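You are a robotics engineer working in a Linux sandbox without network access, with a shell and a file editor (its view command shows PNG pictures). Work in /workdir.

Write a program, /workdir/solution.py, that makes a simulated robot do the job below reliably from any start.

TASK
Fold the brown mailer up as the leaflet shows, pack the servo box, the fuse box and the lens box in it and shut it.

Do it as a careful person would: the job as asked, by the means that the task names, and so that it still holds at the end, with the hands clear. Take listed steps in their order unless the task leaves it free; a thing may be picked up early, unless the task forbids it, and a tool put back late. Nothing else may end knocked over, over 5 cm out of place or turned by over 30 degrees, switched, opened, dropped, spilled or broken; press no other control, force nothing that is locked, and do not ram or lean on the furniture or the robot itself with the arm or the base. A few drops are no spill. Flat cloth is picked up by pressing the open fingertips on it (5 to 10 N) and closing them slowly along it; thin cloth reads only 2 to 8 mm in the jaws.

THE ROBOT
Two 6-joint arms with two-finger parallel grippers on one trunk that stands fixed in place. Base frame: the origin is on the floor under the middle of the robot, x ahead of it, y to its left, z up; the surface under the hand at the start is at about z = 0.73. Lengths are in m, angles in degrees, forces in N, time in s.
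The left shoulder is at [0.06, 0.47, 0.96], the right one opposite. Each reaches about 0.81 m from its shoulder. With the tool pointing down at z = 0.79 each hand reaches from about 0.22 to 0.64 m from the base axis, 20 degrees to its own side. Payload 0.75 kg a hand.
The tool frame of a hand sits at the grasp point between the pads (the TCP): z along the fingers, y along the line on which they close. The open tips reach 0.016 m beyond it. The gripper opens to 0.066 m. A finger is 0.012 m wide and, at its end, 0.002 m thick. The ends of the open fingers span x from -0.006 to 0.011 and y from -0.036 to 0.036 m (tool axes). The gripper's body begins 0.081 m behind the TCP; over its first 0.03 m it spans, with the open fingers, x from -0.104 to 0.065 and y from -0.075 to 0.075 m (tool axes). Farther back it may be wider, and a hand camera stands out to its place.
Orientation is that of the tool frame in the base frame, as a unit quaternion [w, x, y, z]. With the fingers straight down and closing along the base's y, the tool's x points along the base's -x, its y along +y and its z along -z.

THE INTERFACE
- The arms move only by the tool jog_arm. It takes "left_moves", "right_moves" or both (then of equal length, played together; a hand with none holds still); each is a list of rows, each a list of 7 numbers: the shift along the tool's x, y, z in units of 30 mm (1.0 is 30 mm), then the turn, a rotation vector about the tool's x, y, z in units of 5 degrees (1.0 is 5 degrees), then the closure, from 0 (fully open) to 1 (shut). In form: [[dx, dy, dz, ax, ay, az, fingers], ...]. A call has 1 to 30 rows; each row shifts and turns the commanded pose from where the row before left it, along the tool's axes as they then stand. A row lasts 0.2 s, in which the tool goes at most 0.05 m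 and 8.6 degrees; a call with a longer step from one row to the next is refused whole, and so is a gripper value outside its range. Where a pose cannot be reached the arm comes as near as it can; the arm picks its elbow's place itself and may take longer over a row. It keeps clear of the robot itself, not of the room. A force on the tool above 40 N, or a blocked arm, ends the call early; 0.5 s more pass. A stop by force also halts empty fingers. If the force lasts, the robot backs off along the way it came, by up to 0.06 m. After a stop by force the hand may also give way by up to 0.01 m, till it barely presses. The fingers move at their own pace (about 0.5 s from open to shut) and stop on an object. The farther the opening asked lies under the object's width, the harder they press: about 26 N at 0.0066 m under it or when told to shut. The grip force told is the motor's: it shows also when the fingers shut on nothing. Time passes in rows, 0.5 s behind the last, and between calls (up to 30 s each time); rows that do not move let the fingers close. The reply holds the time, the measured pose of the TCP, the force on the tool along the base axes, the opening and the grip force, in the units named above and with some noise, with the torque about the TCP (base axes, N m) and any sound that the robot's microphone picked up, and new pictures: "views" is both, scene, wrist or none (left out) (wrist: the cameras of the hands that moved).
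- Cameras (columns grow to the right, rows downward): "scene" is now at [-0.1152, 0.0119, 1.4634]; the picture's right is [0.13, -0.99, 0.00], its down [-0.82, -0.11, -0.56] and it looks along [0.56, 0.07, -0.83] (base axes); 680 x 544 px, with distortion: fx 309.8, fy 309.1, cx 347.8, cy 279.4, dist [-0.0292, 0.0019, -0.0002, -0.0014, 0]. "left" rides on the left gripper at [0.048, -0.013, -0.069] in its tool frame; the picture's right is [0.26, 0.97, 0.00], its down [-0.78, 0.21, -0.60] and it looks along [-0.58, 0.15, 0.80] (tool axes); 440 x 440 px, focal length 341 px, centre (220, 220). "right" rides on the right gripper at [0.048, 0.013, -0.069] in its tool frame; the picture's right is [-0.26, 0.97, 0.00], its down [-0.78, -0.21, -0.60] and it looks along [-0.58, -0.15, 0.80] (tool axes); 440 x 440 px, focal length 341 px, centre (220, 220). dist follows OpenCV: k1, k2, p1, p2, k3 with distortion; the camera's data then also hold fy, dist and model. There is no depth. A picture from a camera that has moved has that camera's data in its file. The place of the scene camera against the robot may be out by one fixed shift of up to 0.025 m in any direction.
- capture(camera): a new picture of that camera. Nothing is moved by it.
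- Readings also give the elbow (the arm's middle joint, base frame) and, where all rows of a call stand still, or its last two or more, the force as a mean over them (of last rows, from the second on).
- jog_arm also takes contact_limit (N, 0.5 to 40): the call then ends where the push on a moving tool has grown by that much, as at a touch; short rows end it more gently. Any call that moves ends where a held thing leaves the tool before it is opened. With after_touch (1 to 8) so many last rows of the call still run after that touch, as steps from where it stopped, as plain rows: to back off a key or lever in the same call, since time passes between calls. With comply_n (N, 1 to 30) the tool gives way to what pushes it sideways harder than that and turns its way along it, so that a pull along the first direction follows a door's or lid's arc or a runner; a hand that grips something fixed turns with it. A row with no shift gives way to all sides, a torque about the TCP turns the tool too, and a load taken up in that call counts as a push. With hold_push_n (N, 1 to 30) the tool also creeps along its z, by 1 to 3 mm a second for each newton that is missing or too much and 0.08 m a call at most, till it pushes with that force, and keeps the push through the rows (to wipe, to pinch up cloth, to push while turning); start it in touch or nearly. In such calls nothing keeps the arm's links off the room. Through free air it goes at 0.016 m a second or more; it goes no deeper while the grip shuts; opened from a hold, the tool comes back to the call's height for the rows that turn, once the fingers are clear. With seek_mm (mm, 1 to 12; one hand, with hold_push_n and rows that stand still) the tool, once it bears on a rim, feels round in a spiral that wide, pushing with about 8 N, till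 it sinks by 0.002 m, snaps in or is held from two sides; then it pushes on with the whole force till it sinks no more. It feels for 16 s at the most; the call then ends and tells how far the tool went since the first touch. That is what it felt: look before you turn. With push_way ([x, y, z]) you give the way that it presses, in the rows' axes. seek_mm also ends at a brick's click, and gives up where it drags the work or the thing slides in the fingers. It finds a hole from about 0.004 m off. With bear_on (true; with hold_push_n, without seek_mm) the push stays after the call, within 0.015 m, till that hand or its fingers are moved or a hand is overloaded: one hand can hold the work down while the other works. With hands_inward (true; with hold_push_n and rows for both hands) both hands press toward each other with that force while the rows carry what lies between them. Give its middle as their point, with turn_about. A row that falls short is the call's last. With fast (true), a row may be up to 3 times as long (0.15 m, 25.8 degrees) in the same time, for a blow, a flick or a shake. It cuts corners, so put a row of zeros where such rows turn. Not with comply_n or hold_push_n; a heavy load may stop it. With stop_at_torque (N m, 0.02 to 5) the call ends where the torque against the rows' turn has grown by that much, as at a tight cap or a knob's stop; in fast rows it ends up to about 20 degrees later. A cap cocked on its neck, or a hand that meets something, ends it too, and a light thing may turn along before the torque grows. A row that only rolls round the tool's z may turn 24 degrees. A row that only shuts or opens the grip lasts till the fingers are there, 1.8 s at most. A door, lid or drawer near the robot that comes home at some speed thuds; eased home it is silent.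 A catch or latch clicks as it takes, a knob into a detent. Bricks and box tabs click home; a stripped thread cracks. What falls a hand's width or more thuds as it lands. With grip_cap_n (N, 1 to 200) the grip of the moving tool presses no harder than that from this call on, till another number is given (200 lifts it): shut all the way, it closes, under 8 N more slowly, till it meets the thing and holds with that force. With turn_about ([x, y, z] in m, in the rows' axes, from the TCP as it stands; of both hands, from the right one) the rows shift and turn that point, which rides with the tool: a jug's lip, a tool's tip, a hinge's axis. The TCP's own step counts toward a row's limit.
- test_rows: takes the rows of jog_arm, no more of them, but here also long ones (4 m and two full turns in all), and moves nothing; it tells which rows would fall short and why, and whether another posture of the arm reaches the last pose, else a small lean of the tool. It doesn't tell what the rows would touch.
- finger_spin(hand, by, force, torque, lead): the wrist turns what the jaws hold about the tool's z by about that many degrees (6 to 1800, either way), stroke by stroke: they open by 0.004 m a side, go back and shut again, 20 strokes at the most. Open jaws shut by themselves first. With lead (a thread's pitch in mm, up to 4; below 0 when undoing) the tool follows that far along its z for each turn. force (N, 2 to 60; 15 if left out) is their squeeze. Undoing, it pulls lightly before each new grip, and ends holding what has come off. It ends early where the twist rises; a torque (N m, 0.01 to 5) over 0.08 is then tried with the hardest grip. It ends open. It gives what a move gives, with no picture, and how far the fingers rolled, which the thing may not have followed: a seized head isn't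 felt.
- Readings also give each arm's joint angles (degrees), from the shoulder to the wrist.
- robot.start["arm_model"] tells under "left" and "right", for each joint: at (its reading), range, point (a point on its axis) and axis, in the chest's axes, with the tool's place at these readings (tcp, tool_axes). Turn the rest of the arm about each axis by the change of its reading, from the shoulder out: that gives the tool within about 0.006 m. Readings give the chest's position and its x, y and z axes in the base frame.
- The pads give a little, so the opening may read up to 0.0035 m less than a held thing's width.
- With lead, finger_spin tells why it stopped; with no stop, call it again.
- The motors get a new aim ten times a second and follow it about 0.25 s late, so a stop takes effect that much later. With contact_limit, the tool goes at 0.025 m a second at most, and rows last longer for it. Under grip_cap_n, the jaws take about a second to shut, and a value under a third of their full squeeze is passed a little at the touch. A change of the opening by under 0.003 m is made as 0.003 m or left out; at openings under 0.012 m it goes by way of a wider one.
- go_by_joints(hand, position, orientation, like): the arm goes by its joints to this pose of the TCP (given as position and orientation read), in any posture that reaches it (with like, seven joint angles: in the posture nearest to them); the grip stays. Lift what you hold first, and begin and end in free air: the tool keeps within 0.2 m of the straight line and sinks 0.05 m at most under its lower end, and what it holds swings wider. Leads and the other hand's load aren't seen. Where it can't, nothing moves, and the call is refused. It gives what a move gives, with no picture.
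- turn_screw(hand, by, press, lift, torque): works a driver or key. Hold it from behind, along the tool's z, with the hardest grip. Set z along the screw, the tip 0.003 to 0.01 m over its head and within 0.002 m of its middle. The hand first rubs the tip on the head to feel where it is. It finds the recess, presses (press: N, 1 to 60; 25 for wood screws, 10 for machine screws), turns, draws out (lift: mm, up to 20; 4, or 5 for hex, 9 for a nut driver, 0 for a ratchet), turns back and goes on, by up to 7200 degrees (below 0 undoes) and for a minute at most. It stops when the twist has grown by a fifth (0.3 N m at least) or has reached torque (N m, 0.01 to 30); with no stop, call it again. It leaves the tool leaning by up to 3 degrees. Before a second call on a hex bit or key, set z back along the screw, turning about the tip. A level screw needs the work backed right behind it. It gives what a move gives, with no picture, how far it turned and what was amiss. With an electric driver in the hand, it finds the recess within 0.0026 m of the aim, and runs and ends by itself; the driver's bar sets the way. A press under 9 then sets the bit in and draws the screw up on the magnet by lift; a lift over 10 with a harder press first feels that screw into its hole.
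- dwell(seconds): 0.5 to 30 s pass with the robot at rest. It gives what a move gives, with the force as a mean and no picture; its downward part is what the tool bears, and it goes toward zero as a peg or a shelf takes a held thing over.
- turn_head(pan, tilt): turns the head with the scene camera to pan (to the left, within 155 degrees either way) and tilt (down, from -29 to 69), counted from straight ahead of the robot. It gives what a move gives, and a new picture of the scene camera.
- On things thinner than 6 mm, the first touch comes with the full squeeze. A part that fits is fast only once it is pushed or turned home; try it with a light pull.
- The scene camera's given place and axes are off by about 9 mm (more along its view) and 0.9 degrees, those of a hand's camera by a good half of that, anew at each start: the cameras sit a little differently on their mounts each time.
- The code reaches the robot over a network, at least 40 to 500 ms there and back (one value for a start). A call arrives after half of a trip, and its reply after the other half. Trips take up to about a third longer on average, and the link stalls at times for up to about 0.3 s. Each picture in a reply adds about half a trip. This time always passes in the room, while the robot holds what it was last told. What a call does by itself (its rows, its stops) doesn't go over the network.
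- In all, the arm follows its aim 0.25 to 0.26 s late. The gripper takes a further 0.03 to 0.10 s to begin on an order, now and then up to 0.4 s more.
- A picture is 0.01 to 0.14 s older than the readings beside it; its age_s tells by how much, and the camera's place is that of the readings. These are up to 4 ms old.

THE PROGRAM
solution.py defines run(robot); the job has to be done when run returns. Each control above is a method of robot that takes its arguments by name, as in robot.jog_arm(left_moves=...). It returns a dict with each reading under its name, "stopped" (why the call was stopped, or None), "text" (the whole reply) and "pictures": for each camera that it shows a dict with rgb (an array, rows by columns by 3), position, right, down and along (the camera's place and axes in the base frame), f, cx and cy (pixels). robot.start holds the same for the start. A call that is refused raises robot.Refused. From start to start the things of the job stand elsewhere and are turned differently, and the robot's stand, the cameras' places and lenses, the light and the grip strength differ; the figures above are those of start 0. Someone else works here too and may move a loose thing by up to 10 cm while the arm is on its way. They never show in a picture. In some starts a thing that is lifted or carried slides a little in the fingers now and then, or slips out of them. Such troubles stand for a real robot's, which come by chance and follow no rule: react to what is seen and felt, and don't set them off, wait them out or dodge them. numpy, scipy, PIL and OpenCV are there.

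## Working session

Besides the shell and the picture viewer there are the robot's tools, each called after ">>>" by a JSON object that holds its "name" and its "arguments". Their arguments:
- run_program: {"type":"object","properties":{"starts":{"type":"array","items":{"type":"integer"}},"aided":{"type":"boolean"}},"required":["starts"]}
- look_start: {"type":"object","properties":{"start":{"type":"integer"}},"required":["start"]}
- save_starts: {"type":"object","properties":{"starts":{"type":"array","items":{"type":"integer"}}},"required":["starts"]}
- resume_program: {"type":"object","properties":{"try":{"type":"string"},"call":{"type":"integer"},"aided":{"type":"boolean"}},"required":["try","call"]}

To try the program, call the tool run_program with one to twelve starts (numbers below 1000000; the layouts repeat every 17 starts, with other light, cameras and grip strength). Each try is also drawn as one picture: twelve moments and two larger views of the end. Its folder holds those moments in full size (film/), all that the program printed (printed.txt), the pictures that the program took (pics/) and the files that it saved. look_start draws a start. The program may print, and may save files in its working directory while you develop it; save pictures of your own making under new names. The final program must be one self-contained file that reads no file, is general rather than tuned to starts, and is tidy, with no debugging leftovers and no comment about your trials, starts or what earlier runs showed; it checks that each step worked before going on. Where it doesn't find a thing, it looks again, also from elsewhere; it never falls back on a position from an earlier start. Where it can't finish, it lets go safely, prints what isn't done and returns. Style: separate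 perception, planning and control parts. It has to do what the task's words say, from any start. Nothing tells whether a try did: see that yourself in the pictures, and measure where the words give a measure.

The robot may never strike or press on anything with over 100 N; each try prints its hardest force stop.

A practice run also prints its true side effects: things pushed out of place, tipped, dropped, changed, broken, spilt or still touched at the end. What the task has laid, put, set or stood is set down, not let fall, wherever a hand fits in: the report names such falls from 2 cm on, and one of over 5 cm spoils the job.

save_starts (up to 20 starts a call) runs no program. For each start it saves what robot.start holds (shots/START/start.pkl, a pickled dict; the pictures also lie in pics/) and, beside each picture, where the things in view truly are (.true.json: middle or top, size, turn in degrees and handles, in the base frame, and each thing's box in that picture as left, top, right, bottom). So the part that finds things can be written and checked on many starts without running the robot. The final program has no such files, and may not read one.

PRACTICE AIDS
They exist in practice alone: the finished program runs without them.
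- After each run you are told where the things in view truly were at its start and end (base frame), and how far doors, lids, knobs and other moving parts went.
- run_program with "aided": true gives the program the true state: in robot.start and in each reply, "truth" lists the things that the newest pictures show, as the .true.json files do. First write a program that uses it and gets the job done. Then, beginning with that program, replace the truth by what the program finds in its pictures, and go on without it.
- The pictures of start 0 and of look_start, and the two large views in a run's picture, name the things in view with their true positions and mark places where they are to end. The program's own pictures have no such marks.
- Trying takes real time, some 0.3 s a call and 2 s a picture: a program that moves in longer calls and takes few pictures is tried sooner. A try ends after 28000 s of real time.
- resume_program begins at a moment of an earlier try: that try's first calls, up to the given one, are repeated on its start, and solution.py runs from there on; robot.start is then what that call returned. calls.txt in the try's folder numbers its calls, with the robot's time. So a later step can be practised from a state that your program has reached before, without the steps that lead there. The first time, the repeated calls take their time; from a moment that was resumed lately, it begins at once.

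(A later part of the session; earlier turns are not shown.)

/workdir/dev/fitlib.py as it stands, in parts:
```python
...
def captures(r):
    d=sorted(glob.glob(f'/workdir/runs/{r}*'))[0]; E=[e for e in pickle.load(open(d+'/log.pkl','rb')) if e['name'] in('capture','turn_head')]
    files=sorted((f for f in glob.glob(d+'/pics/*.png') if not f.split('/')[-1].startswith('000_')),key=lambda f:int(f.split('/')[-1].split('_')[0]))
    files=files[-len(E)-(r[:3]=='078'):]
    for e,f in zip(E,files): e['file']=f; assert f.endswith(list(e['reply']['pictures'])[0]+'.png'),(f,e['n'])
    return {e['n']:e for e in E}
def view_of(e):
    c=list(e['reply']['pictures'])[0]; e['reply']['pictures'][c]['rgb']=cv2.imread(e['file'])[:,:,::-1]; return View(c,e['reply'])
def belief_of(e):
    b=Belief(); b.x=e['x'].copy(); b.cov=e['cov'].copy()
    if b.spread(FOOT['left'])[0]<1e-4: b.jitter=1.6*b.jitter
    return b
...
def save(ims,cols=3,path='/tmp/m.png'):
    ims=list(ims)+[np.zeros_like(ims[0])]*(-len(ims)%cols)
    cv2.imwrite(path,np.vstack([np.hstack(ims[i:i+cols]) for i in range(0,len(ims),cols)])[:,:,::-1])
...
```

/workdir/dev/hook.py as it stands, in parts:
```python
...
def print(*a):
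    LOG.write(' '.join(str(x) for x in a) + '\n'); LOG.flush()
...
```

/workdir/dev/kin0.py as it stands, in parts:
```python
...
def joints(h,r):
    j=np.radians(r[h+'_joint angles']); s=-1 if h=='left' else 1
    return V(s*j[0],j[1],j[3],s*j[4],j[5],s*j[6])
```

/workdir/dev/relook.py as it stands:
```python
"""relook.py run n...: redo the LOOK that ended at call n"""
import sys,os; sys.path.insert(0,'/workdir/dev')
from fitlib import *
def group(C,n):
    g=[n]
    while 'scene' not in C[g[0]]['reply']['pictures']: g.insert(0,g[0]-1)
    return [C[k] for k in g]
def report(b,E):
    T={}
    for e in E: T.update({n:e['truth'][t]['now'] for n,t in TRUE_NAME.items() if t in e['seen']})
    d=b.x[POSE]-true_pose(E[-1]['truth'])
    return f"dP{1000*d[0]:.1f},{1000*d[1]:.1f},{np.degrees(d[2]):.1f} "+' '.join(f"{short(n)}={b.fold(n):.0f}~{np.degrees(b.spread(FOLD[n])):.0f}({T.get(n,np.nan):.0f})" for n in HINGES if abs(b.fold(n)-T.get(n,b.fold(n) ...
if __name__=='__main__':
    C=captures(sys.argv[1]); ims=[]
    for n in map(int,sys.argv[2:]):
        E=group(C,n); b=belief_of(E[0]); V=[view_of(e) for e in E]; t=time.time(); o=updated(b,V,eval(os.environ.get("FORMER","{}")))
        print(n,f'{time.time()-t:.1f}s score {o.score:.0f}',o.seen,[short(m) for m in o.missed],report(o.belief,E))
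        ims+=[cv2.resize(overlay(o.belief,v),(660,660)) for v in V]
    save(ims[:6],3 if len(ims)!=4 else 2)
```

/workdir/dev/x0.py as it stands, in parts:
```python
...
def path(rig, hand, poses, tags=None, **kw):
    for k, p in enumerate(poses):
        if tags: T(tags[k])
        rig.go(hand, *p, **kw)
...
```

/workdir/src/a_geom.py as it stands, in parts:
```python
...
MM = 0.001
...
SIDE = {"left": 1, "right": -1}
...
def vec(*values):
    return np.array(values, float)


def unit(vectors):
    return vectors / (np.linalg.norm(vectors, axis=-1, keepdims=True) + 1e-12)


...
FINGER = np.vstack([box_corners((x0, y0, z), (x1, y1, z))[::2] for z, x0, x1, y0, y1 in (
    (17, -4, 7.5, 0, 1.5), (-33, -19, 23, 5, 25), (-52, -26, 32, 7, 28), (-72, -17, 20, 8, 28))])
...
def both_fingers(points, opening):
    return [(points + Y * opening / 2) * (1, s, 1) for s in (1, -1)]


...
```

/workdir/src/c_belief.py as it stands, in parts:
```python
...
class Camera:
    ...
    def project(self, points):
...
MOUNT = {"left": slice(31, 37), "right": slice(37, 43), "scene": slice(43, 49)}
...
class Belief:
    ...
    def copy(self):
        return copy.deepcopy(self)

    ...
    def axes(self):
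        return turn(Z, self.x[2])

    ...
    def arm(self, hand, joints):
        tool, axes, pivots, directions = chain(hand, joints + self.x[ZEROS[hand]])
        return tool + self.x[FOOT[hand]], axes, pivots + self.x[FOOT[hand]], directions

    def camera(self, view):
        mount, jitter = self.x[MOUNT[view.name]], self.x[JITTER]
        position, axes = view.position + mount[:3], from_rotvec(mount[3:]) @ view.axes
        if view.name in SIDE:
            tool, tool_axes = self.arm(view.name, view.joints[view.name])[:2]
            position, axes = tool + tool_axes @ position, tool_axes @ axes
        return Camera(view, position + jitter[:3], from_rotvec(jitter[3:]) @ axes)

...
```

```bash
cd /workdir; dev/L 079_start4 405 481 200 | grep -v "travel\|go_home" | sed 's/ lw=[0-9]*//; s/ ri=[0-9]*//; s/fold_sides\///; s/first_wall\///; s/fold_wall\///'
```

```text
#405 LOOK turn_ear/measure right 4.2s dP4.9,-1.1,-0.2 
== 405 t=872 STEP fold and lock the side walls M374,3,0 f=62 b=60 lfe=88 lbe=87 li=20 rfe=92 rbe=88
== 405 t=872 lock the left wall M374,3,0 f=62 b=60 lfe=88 lbe=87 li=20 rfe=92 rbe=88
#408 LOOK hold_ears/approach right 0.9s dP5.7,-0.8,-0.2 
#409 hold_ears/approach r:6,-74,77 e1,-1,2 F-2,-3,3 w66.0/0 | M374,3,0 f=62 b=59 lfe=88 lbe=87 li=20 rfe=92 rbe=88
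#410 hold_ears/land r:5,-72,65 e1,0,2 F-2,-2,4 w66.0/0 | M374,3,0 f=62 b=60 lfe=88 lbe=87 li=20 rfe=92 rbe=88
#411 hold_ears r:4,-74,62 e-1,-1,-1 F-1,1,8 w65.4/0 | M374,3,0 f=62 b=61 lfe=88 lbe=87 li=20 rfe=92 rbe=86
#412 hold_ears r:4,-74,55 e-1,-1,1 F-4,-4,12 w29.2/0 | M374,3,0 f=73 b=75 lfe=88 lbe=87 li=20 rfe=87 rbe=89
#413 hold_ears r:4,-74,55 e-1,-1,0 F-1,-0,17 w28.4/0 | M374,3,0 f=73 b=75 lfe=88 lbe=87 li=20 rfe=87 rbe=88
#415 LOOK hold_ears right 5.6s dP7.0,0.4,-0.2 f=77~6(73)! rfe=93~6(87)! rbe=91~1(88)! 
#420 LOOK approach left 4.3s dP6.1,-1.1,0.1 rfe=93~6(87)! rbe=91~1(88)! 
#421 approach l:-1,235,9 e-1,1,1 F-4,1,3 w40.0/0 | M374,3,0 f=74 b=75 li=20 rfe=87 rbe=88
#422 fold_wall l:-0,216,7 e-0,2,0 F-4,3,3 w40.0/1 | M374,3,0 f=74 b=75 li=20 rfe=87 rbe=88
#423 fold_wall l:-0,212,13 e-0,2,0 F2,0,-5 w40.0/0 | M374,3,0 f=74 b=75 li=24 rfe=87 rbe=88
#424 fold_wall l:-0,206,24 e-0,1,1 F-0,2,-5 w39.8/0 | M374,3,0 f=74 b=75 lbe=87 lo=3 lt=5 li=30 rfe=87 rbe=88
#425 fold_wall l:2,201,12 e2,2,2 F-2,4,4 w40.0/0 | M374,3,0 f=74 b=75 lbe=87 lt=4 li=31 rfe=87 rbe=88
#426 fold_wall l:-0,194,9 e-0,1,1 F-4,4,3 w40.0/0 | M374,3,0 f=74 b=75 lbe=87 lo=4 lt=6 li=32 rfe=87 rbe=88
#427 fold_wall l:-1,183,22 e-1,-1,2 F3,-1,-7 w40.0/0 | M374,3,0 f=74 b=75 lfe=88 lbe=87 lo=10 lt=7 li=34 rfe=87 rbe=88
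#428 fold_wall l:-2,172,39 e-2,-2,2 F-1,3,-5 w40.0/0 | M374,2,0,t1 f=74 b=76 lfe=88 lbe=87 lo=15 lt=9 li=36 rfe=88 rbe=89
#429 fold_wall l:-4,165,54 e-2,-1,1 F5,-1,-6 w40.0/0 | M374,2,0,t2 f=74 b=76 lfe=88 lbe=87 lo=29 lt=8 li=34 rfe=89 rbe=90 ro=3
#430 fold_wall l:-4,151,69 e-2,-1,1 F0,2,-4 w36.8/0 | M374,2,0,t3 f=74 b=76 lfe=88 lbe=87 lo=46 lt=7 li=32 rfe=89 rbe=91 ro=3
#431 fold_wall l:2,120,84 e-1,-2,1 F-2,6,2 w36.8/0 | M374,2,0,t2 f=74 b=76 lfe=88 lbe=87 lo=73 lt=6 li=31 rfe=89 rbe=90 ro=3
#432 fold_wall l:8,89,85 e-0,3,-1 F-3,7,2 w33.6/0 | M374,2,0,t1 f=74 b=76 lfe=102 lbe=103 lo=93 lt=8 li=33 rfe=87 rbe=89
#433 fold_wall l:9,114,83 e0,-1,3 F3,-6,-2 w33.8/0 | M374,2,0 f=74 b=76 lfe=88 lbe=87 lo=82 lt=4 li=28 rfe=86 rbe=88
#434 fold_wall l:9,137,65 e1,1,1 F-0,-1,2 w33.8/0 | M374,2,0 f=74 b=76 lfe=88 lbe=87 lo=69 lt=3 li=24 rfe=86 rbe=88
#435 fold_wall l:8,122,69 e-1,-0,0 F-3,6,3 w33.8/0 | M374,2,0 f=74 b=76 lfe=88 lbe=87 lo=81 lt=3 li=24 rfe=86 rbe=88
#436 fold_wall l:8,107,71 e-2,-0,-0 F-4,7,3 w33.6/0 | M374,2,0 f=74 b=76 lfe=96 lbe=96 lo=92 lt=3 li=24 rfe=86 rbe=87
#437 draw_upright r:3,-73,51 e-0,-1,0 F-3,-4,19 w17.8/0 | M374,2,0 f=80 b=82 lfe=98 lbe=100 lo=92 lt=5 li=24 rfe=85 rbe=89
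#440 LOOK draw_upright left,right 4.7s dP5.8,-0.7,-0.1 f=86~3(80)! lfe=87~2(98)! lbe=86~1(100)! lt=5~4 li=23~4 rfe=95~4(85)! 
#441 draw_upright r:2,-71,48 e-2,2,-0 F-6,-2,16 w13.6/0 | M375,2,0 f=81 b=86 lfe=95 lbe=103 lo=91 lt=7 li=25 rfe=88 rbe=93
#444 LOOK draw_upright left,right 1.3s dP5.1,-1.1,-0.2 f=88~3(81)! lfe=87~2(95)! lbe=86~1(103)! lt=10~3(7)! li=20~3(25)! rfe=95~4(88)! 
#445 fold_wall l:8,104,70 e-1,1,-0 F-5,11,7 w33.4/0 | M375,2,0 f=81 b=86 lfe=95 lbe=103 lo=91 lt=15 li=37 rfe=88 rbe=93
#446 fold_wall l:7,101,67 e-1,2,-2 F-2,6,8 w33.8/0 | M375,2,0 f=81 b=86 lfe=94 lbe=102 lo=91 lt=38 li=41 rfe=88 rbe=93
#447 fold_wall l:7,100,65 e-1,3,-1 F-4,5,9 w34.0/0 | M375,2,0 f=81 b=86 lfe=91 lbe=93 lo=90 lt=53 li=37 rfe=88 rbe=93
#448 fold_wall l:7,101,62 e-1,6,-1 F-5,4,9 w34.0/0 | M375,2,0 f=81 b=86 lfe=89 lbe=89 lo=88 lt=75 li=36 rfe=88 rbe=93
#449 fold_wall l:8,100,62 e-1,6,1 F-6,6,10 w33.8/0 | M375,2,0 f=81 b=86 lfe=92 lbe=89 lo=89 lt=78 li=36 rfe=88 rbe=93
#450 fold_wall l:9,98,61 e1,4,3 F-5,6,9 w33.8/0 | M375,2,0 f=81 b=86 lfe=93 lbe=89 lo=89 lt=79 li=36 rfe=88 rbe=93
#451 fold_wall l:13,93,55 e5,3,5 F-3,5,8 w36.8/0 | M375,2,0 f=82 b=87 lfe=94 lbe=90 lo=90 lt=79 li=46 rfe=88 rbe=93
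   near l:li=-1
#452 fold_wall l:12,88,45 e4,2,4 F-1,3,5 w37.0/1 | M375,2,0 f=82 b=87 lfe=89 lbe=89 lo=88 lt=80 li=57 rfe=88 rbe=93
   near l:li=-1
#453 fold_wall l:11,85,30 e3,2,3 F-2,5,5 w37.0/0 | M375,2,0 f=82 b=87 lfe=89 lbe=89 lo=88 lt=78 li=71 rfe=88 rbe=93
   near l:li=-1
#454 fold_wall l:10,83,17 e2,1,3 F-2,3,4 w37.0/0 | M375,2,0 f=82 b=87 lfe=89 lbe=89 lo=88 lt=76 li=79 rfe=88 rbe=93
   near l:li=-1
#455 lock_wall l:11,81,17 e3,1,5 F-0,1,0 w26.4/2 | M376,1,0 f=82 b=86 lfe=91 lbe=89 lo=89 lt=76 li=84 rfe=89 rbe=95 !! stopped in row 1 (left hand): the held thing left the tool; 
#456 lock_wall/take_up_again r:4,-70,48 e-1,2,-0 F0,4,6 w14.0/0 | M376,1,0 f=82 b=87 lfe=90 lbe=89 lo=89 lt=76 li=84 rfe=89 rbe=94
#457 lock_wall/take_up_again | M376,1,0 f=82 b=87 lfe=90 lbe=90 lo=89 lt=76 li=84 rfe=89 rbe=94
   near l:li=-1
#458 lock_wall l:13,84,17 e5,-0,5 F3,-5,-3 w8.2/32 | M376,-5,0 f=84 b=88 lfe=90 lbe=90 lo=90 lt=70 li=110 rfe=91 rbe=97
   near l:li=-1
#459 lock_wall l:10,85,17 e2,-4,5 F5,-10,-5 w8.2/33 | M375,-4,1 f=84 b=88 lfe=90 lbe=90 lo=90 lt=69 li=111 rfe=90 rbe=95
   near l:li=-1
#460 lock_wall l:10,85,17 e2,-4,5 F4,-7,17 w8.2/33 | M375,-3,1 f=84 b=88 lfe=90 lbe=90 lo=90 lt=69 li=111 rfe=89 rbe=95
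   near l:li=-1
#461 lock_wall l:10,86,17 e2,-4,5 F6,-6,28 w8.2/33 | M375,-3,1 f=84 b=88 lfe=90 lbe=90 lo=90 lt=70 li=110 rfe=89 rbe=94
   near l:li=-1
#462 lock_wall l:10,86,16 e2,-4,4 F1,-3,1 w8.2/33 | M375,-3,1 f=84 b=88 lfe=90 lbe=90 lo=90 lt=70 li=110 rfe=89 rbe=94
   near l:li=-1
#463 lock_wall/grip l:10,88,16 e2,-2,4 F1,-2,1 w20.4/0 | M375,-3,1 f=84 b=88 lfe=90 lbe=90 lo=90 lt=68 li=107 rfe=89 rbe=94
   near l:li=-1
#464 lock_wall/back_out l:-21,91,74 e-1,2,-1 F4,-6,-4 w19.2/1 | M358,16,9,t14 f=84 b=88 lfe=89 lbe=89 lo=89 lt=64 li=102 rfe=71 rbe=69 ro=13
#465 lock_wall l:-0,99,68 e0,10,-8 F-4,8,-0 w10.8/33 | M370,19,2,t12 f=85 b=86 lfe=90 lbe=90 lo=90 lt=66 li=113 rfe=66 rbe=66 ro=12
#466 lock_wall/land l:4,95,58 e4,15,-6 F-6,16,1 w9.2/34 | M375,12,3,t9 f=84 b=87 lfe=90 lbe=90 lo=90 lt=70 li=110 rfe=67 rbe=69 ro=9
#467 lock_wall/press l:-1,95,50 e-1,16,-14 F1,2,3 w8.8/33 | M373,10,4,t7 f=84 b=88 lfe=90 lbe=90 lo=90 lt=70 li=110 rfe=67 rbe=68 ro=7
#468 lock_wall/press l:-9,99,37 e-8,19,-26 F2,-1,2 w8.6/33 | M368,11,6,t3 f=83 b=89 lfe=90 lbe=90 lo=90 lt=71 li=109 rfe=64 rbe=64 ro=3
#469 lock_wall/wait | M368,11,6,t2 f=83 b=89 lfe=90 lbe=90 lo=90 lt=71 li=109 rfe=64 rbe=64 ro=3
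#470 lock_wall/press l:1,91,55 e1,12,-9 F1,3,-2 w9.0/33 | M374,8,3,t8 f=82 b=89 lfe=90 lbe=90 lo=90 lt=65 li=115 rfe=70 rbe=72 ro=8
#471 lock_wall l:0,91,66 e1,12,-13 F3,-3,-6 w10.4/33 | M373,11,3,t11 f=82 b=89 lfe=90 lbe=90 lo=90 lt=59 li=119 rfe=69 rbe=70 ro=10
#475 LOOK measure left 11.6s dP3.4,18.7,-0.2 f=89~2(78)! l=-5~4(-1)! t=1~5 lfe=90~6 lbe=90~6 lt=98~9 li=89~8(68)! rfe=95~6(87)! rbe=92~5(85)! rw=-1~5~5 
#478 LOOK measure left 12.0s dP5.8,-0.4,0.0 f=93~2(78)! b=77~3(79)! l=4~4(-1)! lbe=90~8 lt=43~4 li=69~3 rfe=95~8(87)! rbe=92~7(85)! rw=1~7~3 
#481 LOOK measure left 11.3s dP5.1,-0.6,-0.1 f=94~2(78)! l=2~2(-1)! lbe=90~8 lt=44~3 li=68~3 rfe=95~8(88)! rbe=92~7(84)! rw=1~6 
== 481 t=1026 lock the left wall M364,-28,13 f=78 b=79 lt=44 li=68 rfe=88 rbe=84
```

```bash
cd /workdir; dev/L 079_start7 369 441 200 | grep -v "travel\|go_home\|anchor" | sed 's/ [lr]w=[0-9]*//; s/ [lr]i=[0-9]*//g; s/turn_ear\///'
```

```text
#369 LOOK measure right 4.1s dP4.9,2.0,0.3 f=74~0(80)! rfe=3~1(-0)! 
== 369 t=792 STEP turn the ears in M378,-70,0 f=80 b=70
== 369 t=792 fold the right back ear part M378,-70,0 f=80 b=70
#372 LOOK bend/approach right 1.3s dP4.9,1.4,0.1 f=74~1(80)! 
#373 bend/approach r:105,-124,13 e0,1,1 F-5,-3,3 w0.0/24 | M378,-70,0 f=80 b=70
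#374 bend r:32,-102,40 e-2,3,4 F6,0,-0 w0.0/24 | M377,-70,0,t3 f=80 b=88 lo=2 rbe=64
#375 bend r:46,-63,33 e1,-2,0 F-6,-4,2 w0.0/24 | M377,-70,0 f=80 b=61 rbe=141
#376 bend/wait | M377,-70,0 f=80 b=61 rbe=144
#377 bend r:41,-118,37 e0,2,2 F-4,-1,3 w0.0/24 | M377,-70,0 f=80 b=61 rbe=85
#378 bend/retire r:32,-161,95 e0,2,1 F6,2,-5 w0.0/24 | M377,-70,0 f=80 b=61 rbe=85
#381 LOOK measure right 3.6s dP6.1,1.9,-0.1 
== 381 t=836 fold the right front ear part M377,-70,0 f=80 b=61 rbe=85
#384 LOOK bend/approach right 1.5s dP6.2,2.6,-0.1 
#385 bend/approach r:-97,-126,27 e-1,-1,-1 F-3,-3,3 w0.0/24 | M377,-70,0 f=79 b=61 rbe=85
#386 bend r:-34,-104,41 e-3,1,1 F-6,-4,2 w0.0/24 | M377,-70,0 f=92 b=61 rfe=66 rbe=85
#387 bend r:-49,-58,39 e-6,3,0 F2,-1,3 w0.0/24 | M377,-70,0 f=68 b=61 rfe=146 rbe=85
#388 bend/wait | M376,-70,0 f=67 b=61 rfe=147 rbe=85
#389 bend r:-39,-119,40 e-1,2,0 F5,4,-4 w0.0/24 | M376,-70,0 f=67 b=61 rfe=88 rbe=85
#390 bend/retire r:-36,-156,109 e-2,-1,1 F4,2,-3 w0.0/24 | M376,-70,0 f=67 b=61 rfe=88 rbe=85
#393 LOOK measure right 4.2s dP5.2,2.6,0.6 rfe=90~0(88)! 
== 393 t=879 fold the left back ear part M376,-70,-1 f=67 b=61 rfe=88 rbe=85
#407 LOOK bend/approach left 1.4s dP7.5,2.3,-0.2 f=69~5 b=64~2(61)! t=-4~4 lfe=-1~5 lbe=4~4(0)!-1~4~2(20)! rfe=90~5 rw=5~4~7 unseen {'left'} 
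#408 bend/approach l:104,129,10 e-1,1,1 F-5,4,4 w0.0/24 | M376,-70,0 f=67 b=61 rfe=88 rbe=85
#409 bend l:37,106,38 e-1,1,-0 F4,0,0 w0.0/24 | M375,-70,0,t2 f=67 b=85 lbe=53 rfe=88 rbe=85 ro=2
#410 bend l:65,74,33 e15,13,-1 F-4,10,5 w0.0/24 | M375,-71,0,t5 f=67 b=92 lbe=38-3 rfe=87 rbe=85 rw=5 ro=5
#411 bend/wait | M375,-71,0,t5 f=67 b=92 lbe=38-3 rfe=87 rbe=85 rw=5 ro=5
#412 bend l:45,121,35 e0,1,-0 F4,-5,-6 w0.0/24 | M369,-70,2 f=67 b=77 lbe=26 rfe=87 rbe=85
#413 bend/retire l:35,164,95 e-1,0,-1 F5,-4,-4 w0.0/24 | M369,-70,2 f=67 b=75 lbe=26 rfe=87 rbe=85
#416 LOOK measure left 12.3s dP5.6,4.4,-0.1 t=-3~2(0)!~1(5)! missed ['f', 'lo']
== 416 t=953 fold the left back ear part M369,-70,2 f=67 b=75 lbe=26 rfe=87 rbe=85
#419 LOOK bend/approach left 5.8s dP4.6,4.4,0.2 missed ['f', 'lo']
#420 bend/approach l:72,134,24 e-1,1,-0 F-3,4,4 w0.0/24 | M370,-70,2 f=67 b=75 lbe=26 rfe=87 rbe=85
#421 bend l:24,93,38 e-5,-3,2 F-4,5,3 w0.0/24 | M370,-70,2 f=67 b=76 lbe=89 rfe=87 rbe=85
#422 bend l:46,66,31 e3,4,-1 F-5,6,4 w0.0/24 | M370,-70,2 f=67 b=62 lbe=140 rfe=87 rbe=85
#423 bend/wait | M370,-70,2 f=67 b=62 lbe=141 rfe=87 rbe=85
#424 bend l:37,121,33 e-1,1,-0 F4,-5,-6 w0.0/24 | M370,-70,2 f=67 b=62 lbe=84 rfe=87 rbe=85
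#425 bend/retire l:27,164,94 e-3,-0,1 F4,-4,-6 w0.0/24 | M371,-70,2 f=67 b=62 lbe=84 rfe=87 rbe=85
#428 LOOK measure left 11.4s dP5.3,2.6,0.3 missed ['f']
== 428 t=1007 fold the left front ear part M371,-70,2 f=67 b=62 lbe=84 rfe=87 rbe=85
#431 LOOK bend/approach left 5.5s dP5.6,2.1,0.2 missed ['f']
#432 bend/approach l:-110,125,16 e-1,1,0 F-2,4,4 w0.0/24 | M371,-70,2 f=67 b=62 rfe=87 rbe=85
#433 bend l:-45,105,45 e-4,-1,-0 F-6,7,2 w0.0/24 | M371,-70,1,t2 f=92 b=62 lfe=52 lbe=84 rfe=87 rbe=85 ro=2
#434 bend l:-50,84,25 e1,23,-15 F-7,27,8 w0.0/24 | M380,-79,0,t3 f=92 b=62 lfe=56 lbe=84 rfe=87 rbe=85 ro=3
#435 bend/wait | M381,-80,0,t3 f=92 b=62 lfe=55 lbe=84 rfe=87 rbe=85 ro=3
#436 bend l:-47,122,41 e-1,1,-1 F4,-5,-4 w0.0/24 | M382,-80,0 f=80 b=62 lfe=29 lbe=84 rfe=87 rbe=85
#437 bend/retire l:-44,156,109 e-2,1,-2 F4,-5,-4 w0.0/25 | M382,-80,0 f=80 b=62 lfe=29 lbe=84 rfe=87 rbe=85
#440 LOOK measure left 4.2s dP4.8,5.1,0.2 lfe=85~1(29)! 
== 440 t=1064 STEP fold and lock the side walls M382,-80,0 f=80 b=62 lfe=29 lbe=84 rfe=87 rbe=85
== 440 t=1064 lock the right wall M382,-80,0 f=80 b=62 lfe=29 lbe=84 rfe=87 rbe=85
```

```bash
cd /workdir; python3 dev/relook.py 079_start7 369 440 393
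```

```text
369 3.4s score 205 {'right', 'scene'} [] dP4.9,2.0,0.3 f=74~0(80) rfe=3~1(-0)
440 3.9s score 246 {'left', 'scene'} [] dP4.8,5.0,0.3 lfe=85~1(29)
393 4.0s score 239 {'right', 'scene'} [] dP5.0,2.6,0.4 rfe=90~0(88)
```

View /tmp/m.png

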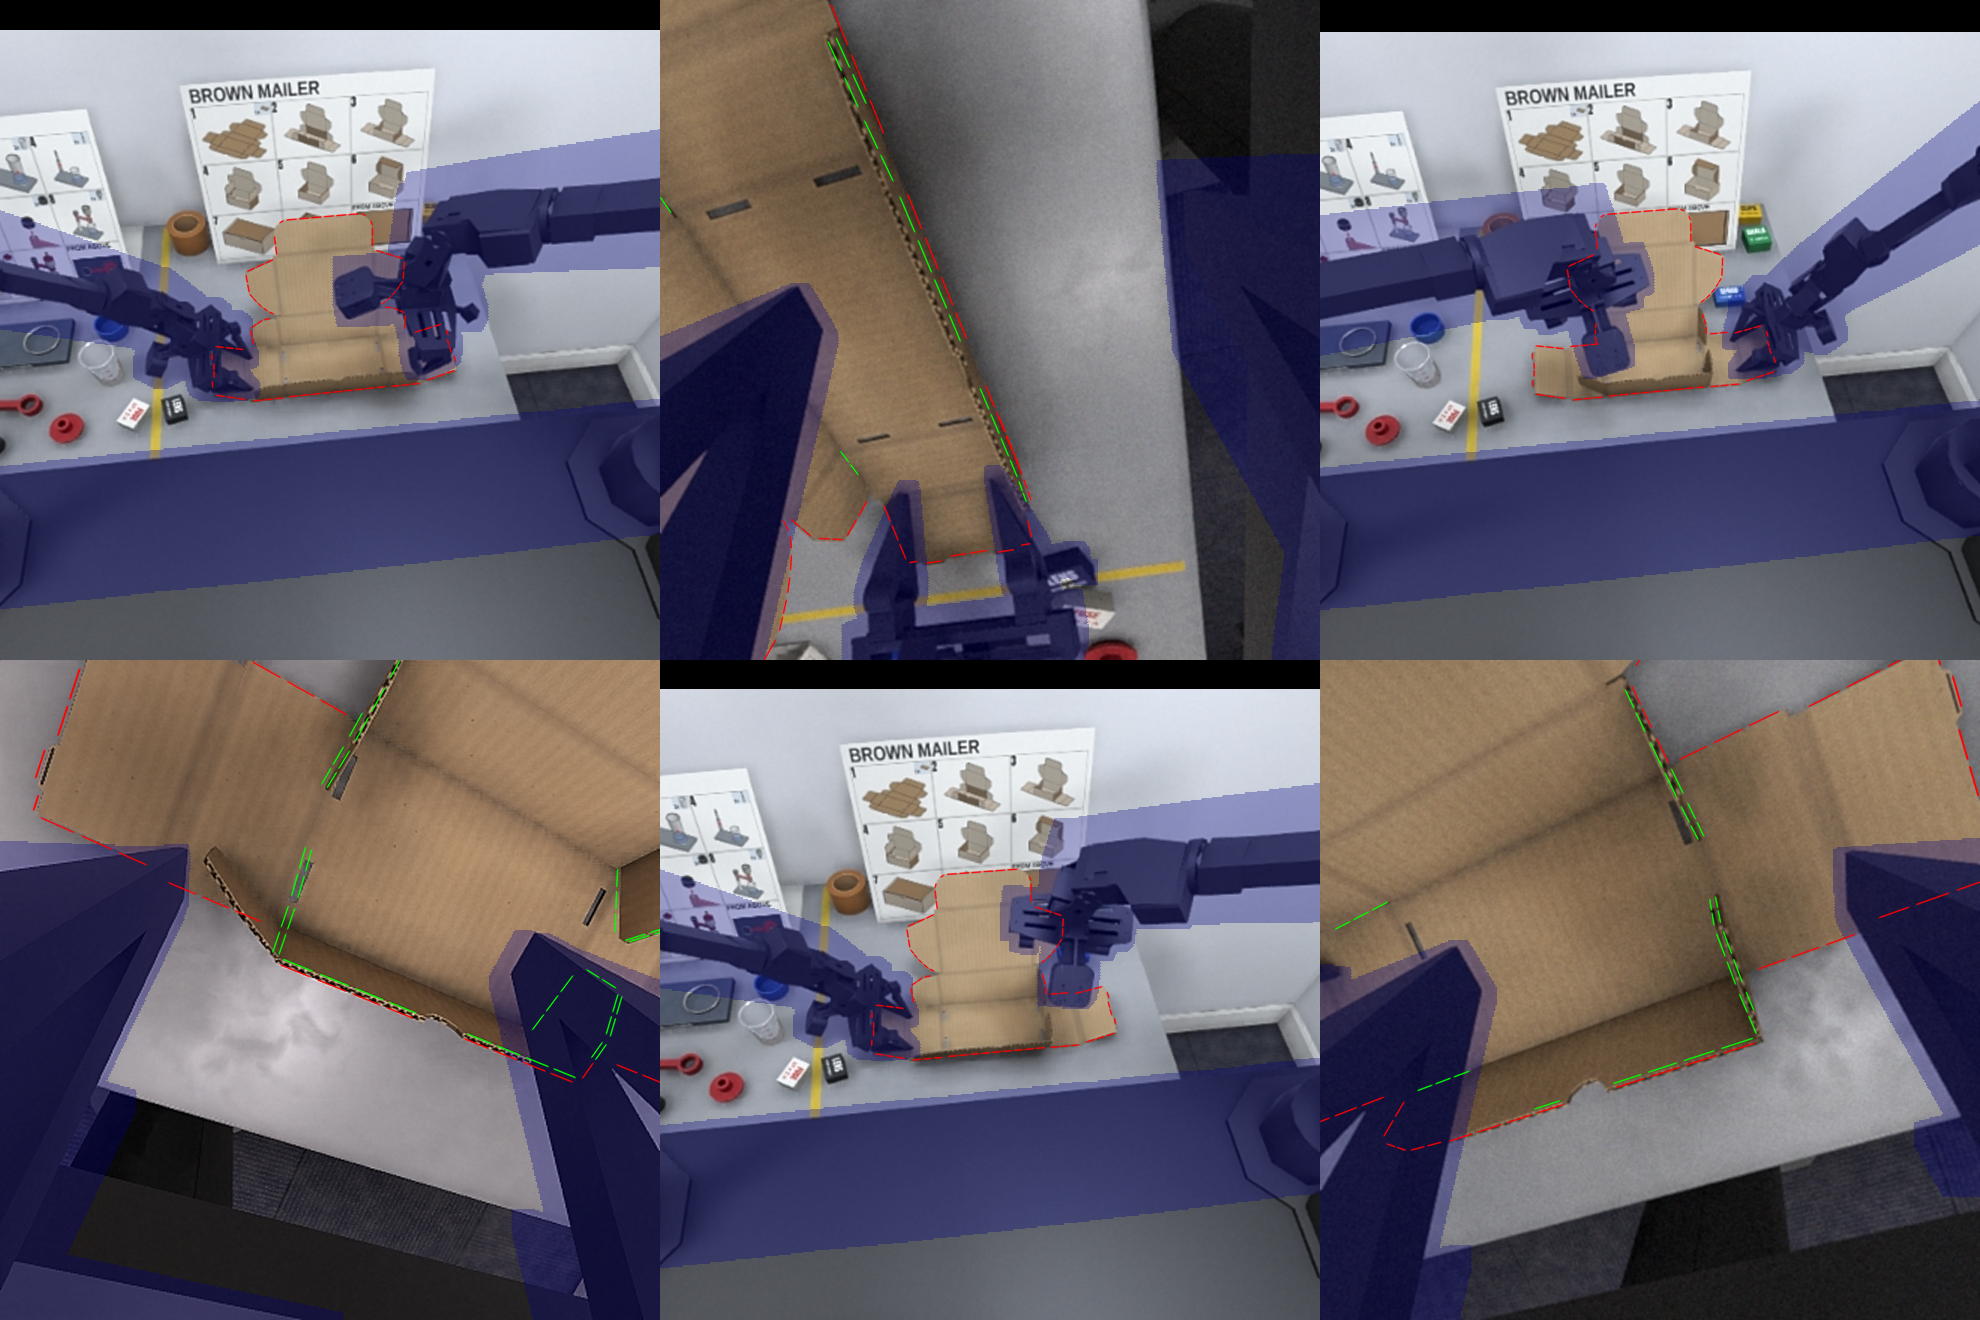

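```bash
cd /workdir; cat > /tmp/t3.py <<'E'
import sys; sys.path.insert(0,'/workdir/dev')
from fitlib import *
# back-project the dark silhouette of both fingers on the plane y=inner face (tool x,z) for a look at the shape
ims=[]
for run,hand in (('079_start4','left'),('079_start7','right'),('079_start8','left')):
    C=captures(run)
    es=[e for e in C.values() if hand in e['reply']['pictures'] and e['n']<45]
    e=es[1]; v=view_of(e); b=belief_of([c for c in C.values() if c['n']>170][0]); cam=b.camera(v); tool,axes=b.arm(hand,v.joints[hand])[:2]
    for s in (1,-1):
        P=lambda x,y,z: cam.project(tool+axes@vec(x,s*(33+y),z)*MM)
        c=P(2,0,12).astype(int); k=6; im=np.pad(v.rgb,((60,60),(60,60),(0,0)))[c[1]+10:c[1]+110,c[0]+10:c[0]+110]
        im=cv2.resize((255*(im/255.)**0.6).astype(np.uint8),None,fx=k,fy=k,interpolation=cv2.INTER_CUBIC)
        for p in FINGER[:8]/MM:
            for q in FINGER[:8]/MM:
                if (p[2]==q[2])!=((p[0]>0)==(q[0]>0) and (p[1] in (0,5))==(q[1] in (0,5))):
                    a,d=[tuple((((P(*w)-c+50+0.5)*k-0.5)*16).astype(int)) for w in (p,q)]; cv2.line(im,a,d,(255,0,0),1,cv2.LINE_AA,4)
        ims.append(im)
save([ims[i] for i in (0,2,4,1,3,5)],3)
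E
python3 /tmp/t3.py
```

```text
(no output)
```

View /tmp/m.png

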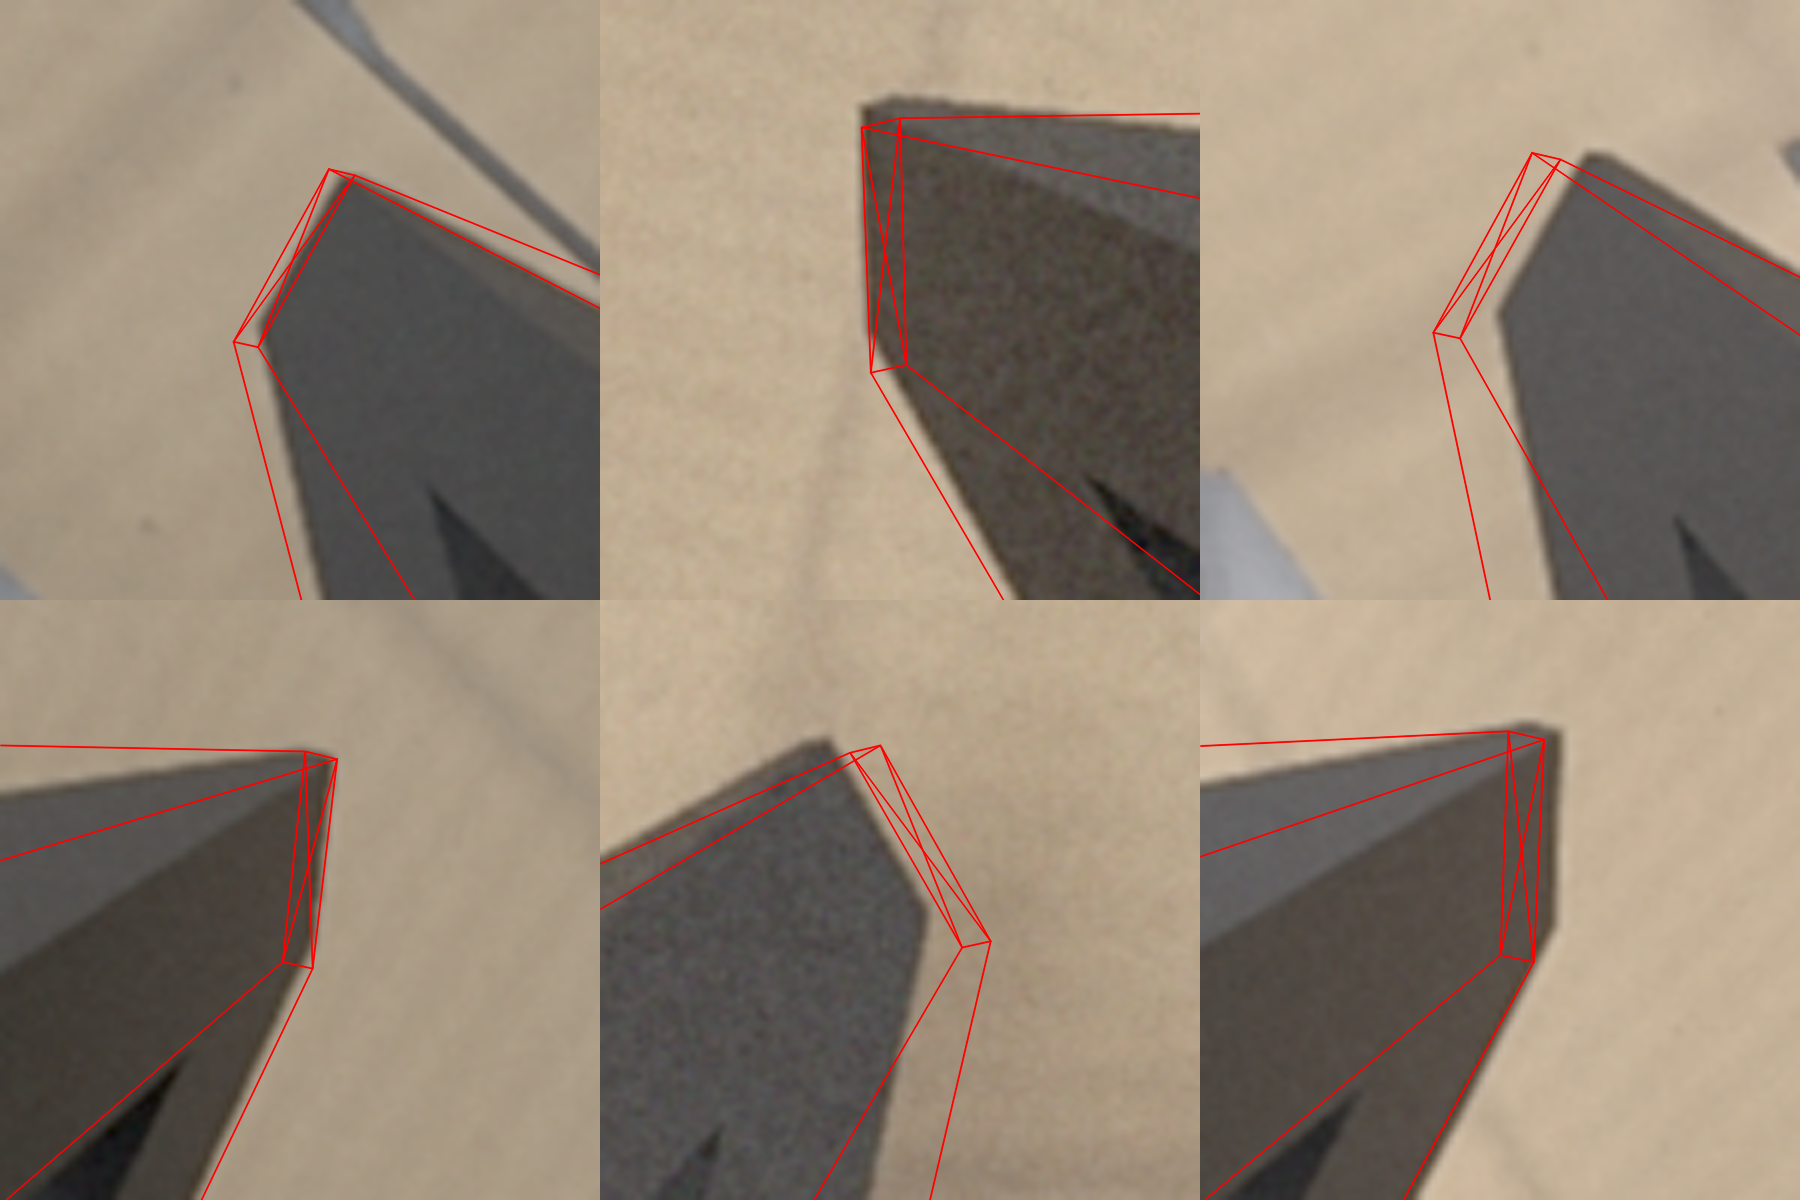

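```bash
cd /workdir; cat > /tmp/t4.py <<'E'
import sys; sys.path.insert(0,'/workdir/dev')
from fitlib import *
from scipy.optimize import least_squares
D=[]
for run in ('078_start0','078_start4','078_start7','079_start0','079_start4','079_start7','079_start8'):
    C=captures(run); b=belief_of([c for c in C.values() if c['n']>170][0])
    for hand in SIDE:
        V=[view_of(e) for e in C.values() if hand in e['reply']['pictures'] and e['n']<45]
        g=np.sort([v.smooth[...,1] for v in V],0)[-2]
        D.append((run,hand,b,V[0],g))
def lines(p):
    ax,ay,bx,dx,ex,ey,z,y0=p
    L=np.array([[(ax,ay+y0,0),(bx,1.5+y0,z)],[(bx,y0,z),(dx,y0,z)],[(dx,y0,z),(ex,ey+y0,0)]])*MM
    return L
def samples(p):
    L=lines(p); t=np.linspace(.2,.8,5)[None,:,None]; return L[:,:1]*(1-t)+L[:,1:]*t
def proj(b,v,hand,p,dm):
    c=b.copy(); c.x[MOUNT[hand]][:3]+=dm*MM
    tool,axes=c.arm(hand,v.joints[hand])[:2]; P=tool+np.vstack(both_fingers(samples(p),0.066))@axes.T
    return c.camera(v).project(P)
p=np.array([-8,9,-4,7,12.5,1.5,17,0.]); dm=np.zeros((len(D),3))
for it in range(4):
    M=[]
    for k,(run,hand,b,v,g) in enumerate(D):
        px=proj(b,v,hand,p,dm[k]); t=px[:,-1]-px[:,0]; n=unit(t[:,::-1]*(-1,1))
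        mid=np.repeat(px.reshape(2,-1,2).mean(1),3,0); n*=np.sign(((px[:,2]-mid)*n).sum(1))[:,None]
        off=np.arange(-12,12.01,.25); line=px[:,:,None]+off[:,None]*n[:,None,None]
        br=map_coordinates(g,[line[...,1],line[...,0]],order=1); rise=br[...,8:]-br[...,:-8]
        w=np.maximum(rise-0.6*rise.max(-1,keepdims=True),0); o=(w*off[4:-4]).sum(-1)/w.sum(-1)
        M.append((px+o[...,None]*n[:,None],n))
    def res(x):
        r=[((proj(b,v,hand,x[:8],x[8+3*k:11+3*k])-M[k][0])*M[k][1][:,None]).sum(-1).ravel()/0.5 for k,(run,hand,b,v,g) in enumerate(D)]
        return np.r_[np.concatenate(r),x[8:]/1.0,(x[:8]-[-8,9,-4,7,12.5,1.5,17,0.])/5]
    s=least_squares(res,np.r_[p,dm.ravel()],loss='soft_l1',max_nfev=4); p=s.x[:8]; dm=s.x[8:].reshape(-1,3)
    print(p.round(2),np.sqrt(np.median(s.fun[:30*len(D)]**2))*0.5/0.675)
for d,m in zip(D,dm): print(d[0],d[1],m.round(1),(1000*d[2].x[MOUNT[d[1]]][:3]).round(1))
E
python3 /tmp/t4.py
```

```text
[-8.25  8.71 -4.42  7.86 13.38  1.88 16.88  0.59] 4.0561350321062415
[-8.51  8.38 -5.04  8.59 14.27  2.3  16.85  0.47] 2.991848375110211
[-8.71  8.62 -7.74  9.66 13.8   4.02 15.51  0.06] 1.9381528680836704
[-9.21  8.23 -8.32  9.75 13.74  4.34 15.05 -0.06] 2.042960234891965
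078_start0 left [-0.6  0.8  0.3] [ 5.1  5.  -1.3]
078_start0 right [-0.8 -0.9  0.9] [ 1.2 -0.4  3. ]
078_start4 left [ 1.6 -0.1 -0.3] [ 4.  -6.3 -6.6]
078_start4 right [-0.   0.2 -0.2] [ 4.5 -3.1 -4.4]
078_start7 left [ 1.2  0.4 -0.6] [ 0.5 -5.6  0.9]
078_start7 right [-0.6  0.6 -0.1] [-1.4 -1.   9.1]
079_start0 left [-0.7  0.3  0.7] [ 5.7  5.4 -2.3]
079_start0 right [-0.3 -0.3 -0.2] [ 0.6 -1.2  3.8]
079_start4 left [ 1.4 -0.2 -0.3] [ 3.7 -6.2 -6.5]
079_start4 right [-0.3  0.  -0.2] [ 4.5 -3.1 -4.7]
079_start7 left [0.8 0.6 0.6] [ 0.7 -5.6 -0.3]
079_start7 right [-0.5  0.2  1.1] [-1.6 -0.9  8.1]
079_start8 left [-0.6 -1.1 -0.1] [4.7 0.2 5. ]
079_start8 right [ 0.7 -0.2 -0.4] [ 3.1 -0.4 -4.6]
```

```bash
cd /workdir; sed -i 's/^for it in range(4):/for it in range(3):/; s/mid=np.repeat(px.reshape(2,-1,2).mean(1),3,0)/mid=np.repeat((px[0::3,0]+px[2::3,-1])\/2,3,0)/' /tmp/t4.py; cat >> /tmp/t4.py <<'E'
ims=[]
for k in (0,1,2,3,12,13):
    run,hand,b,v,g=D[k]; im=cv2.resize(np.dstack([g]*3).clip(0,255).astype(np.uint8)[90:290],None,fx=2,fy=2)
    for q in M[k][0].reshape(-1,2): cv2.circle(im,tuple((2*(q-(0,90))).astype(int)),2,(255,0,0),-1)
    for q in proj(b,v,hand,p,dm[k]).reshape(-1,2): cv2.circle(im,tuple((2*(q-(0,90))).astype(int)),1,(0,255,0),-1)
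    ims.append(im)
save(ims,2)
E
python3 /tmp/t4.py | head -3
```

```text
[-8.25  8.71 -4.42  7.86 13.38  1.88 16.88  0.59] 4.0561350321062415
[-8.51  8.38 -5.04  8.59 14.27  2.3  16.85  0.47] 2.991848375110211
[-8.71  8.62 -7.74  9.66 13.8   4.02 15.51  0.06] 1.9381528680836704
```

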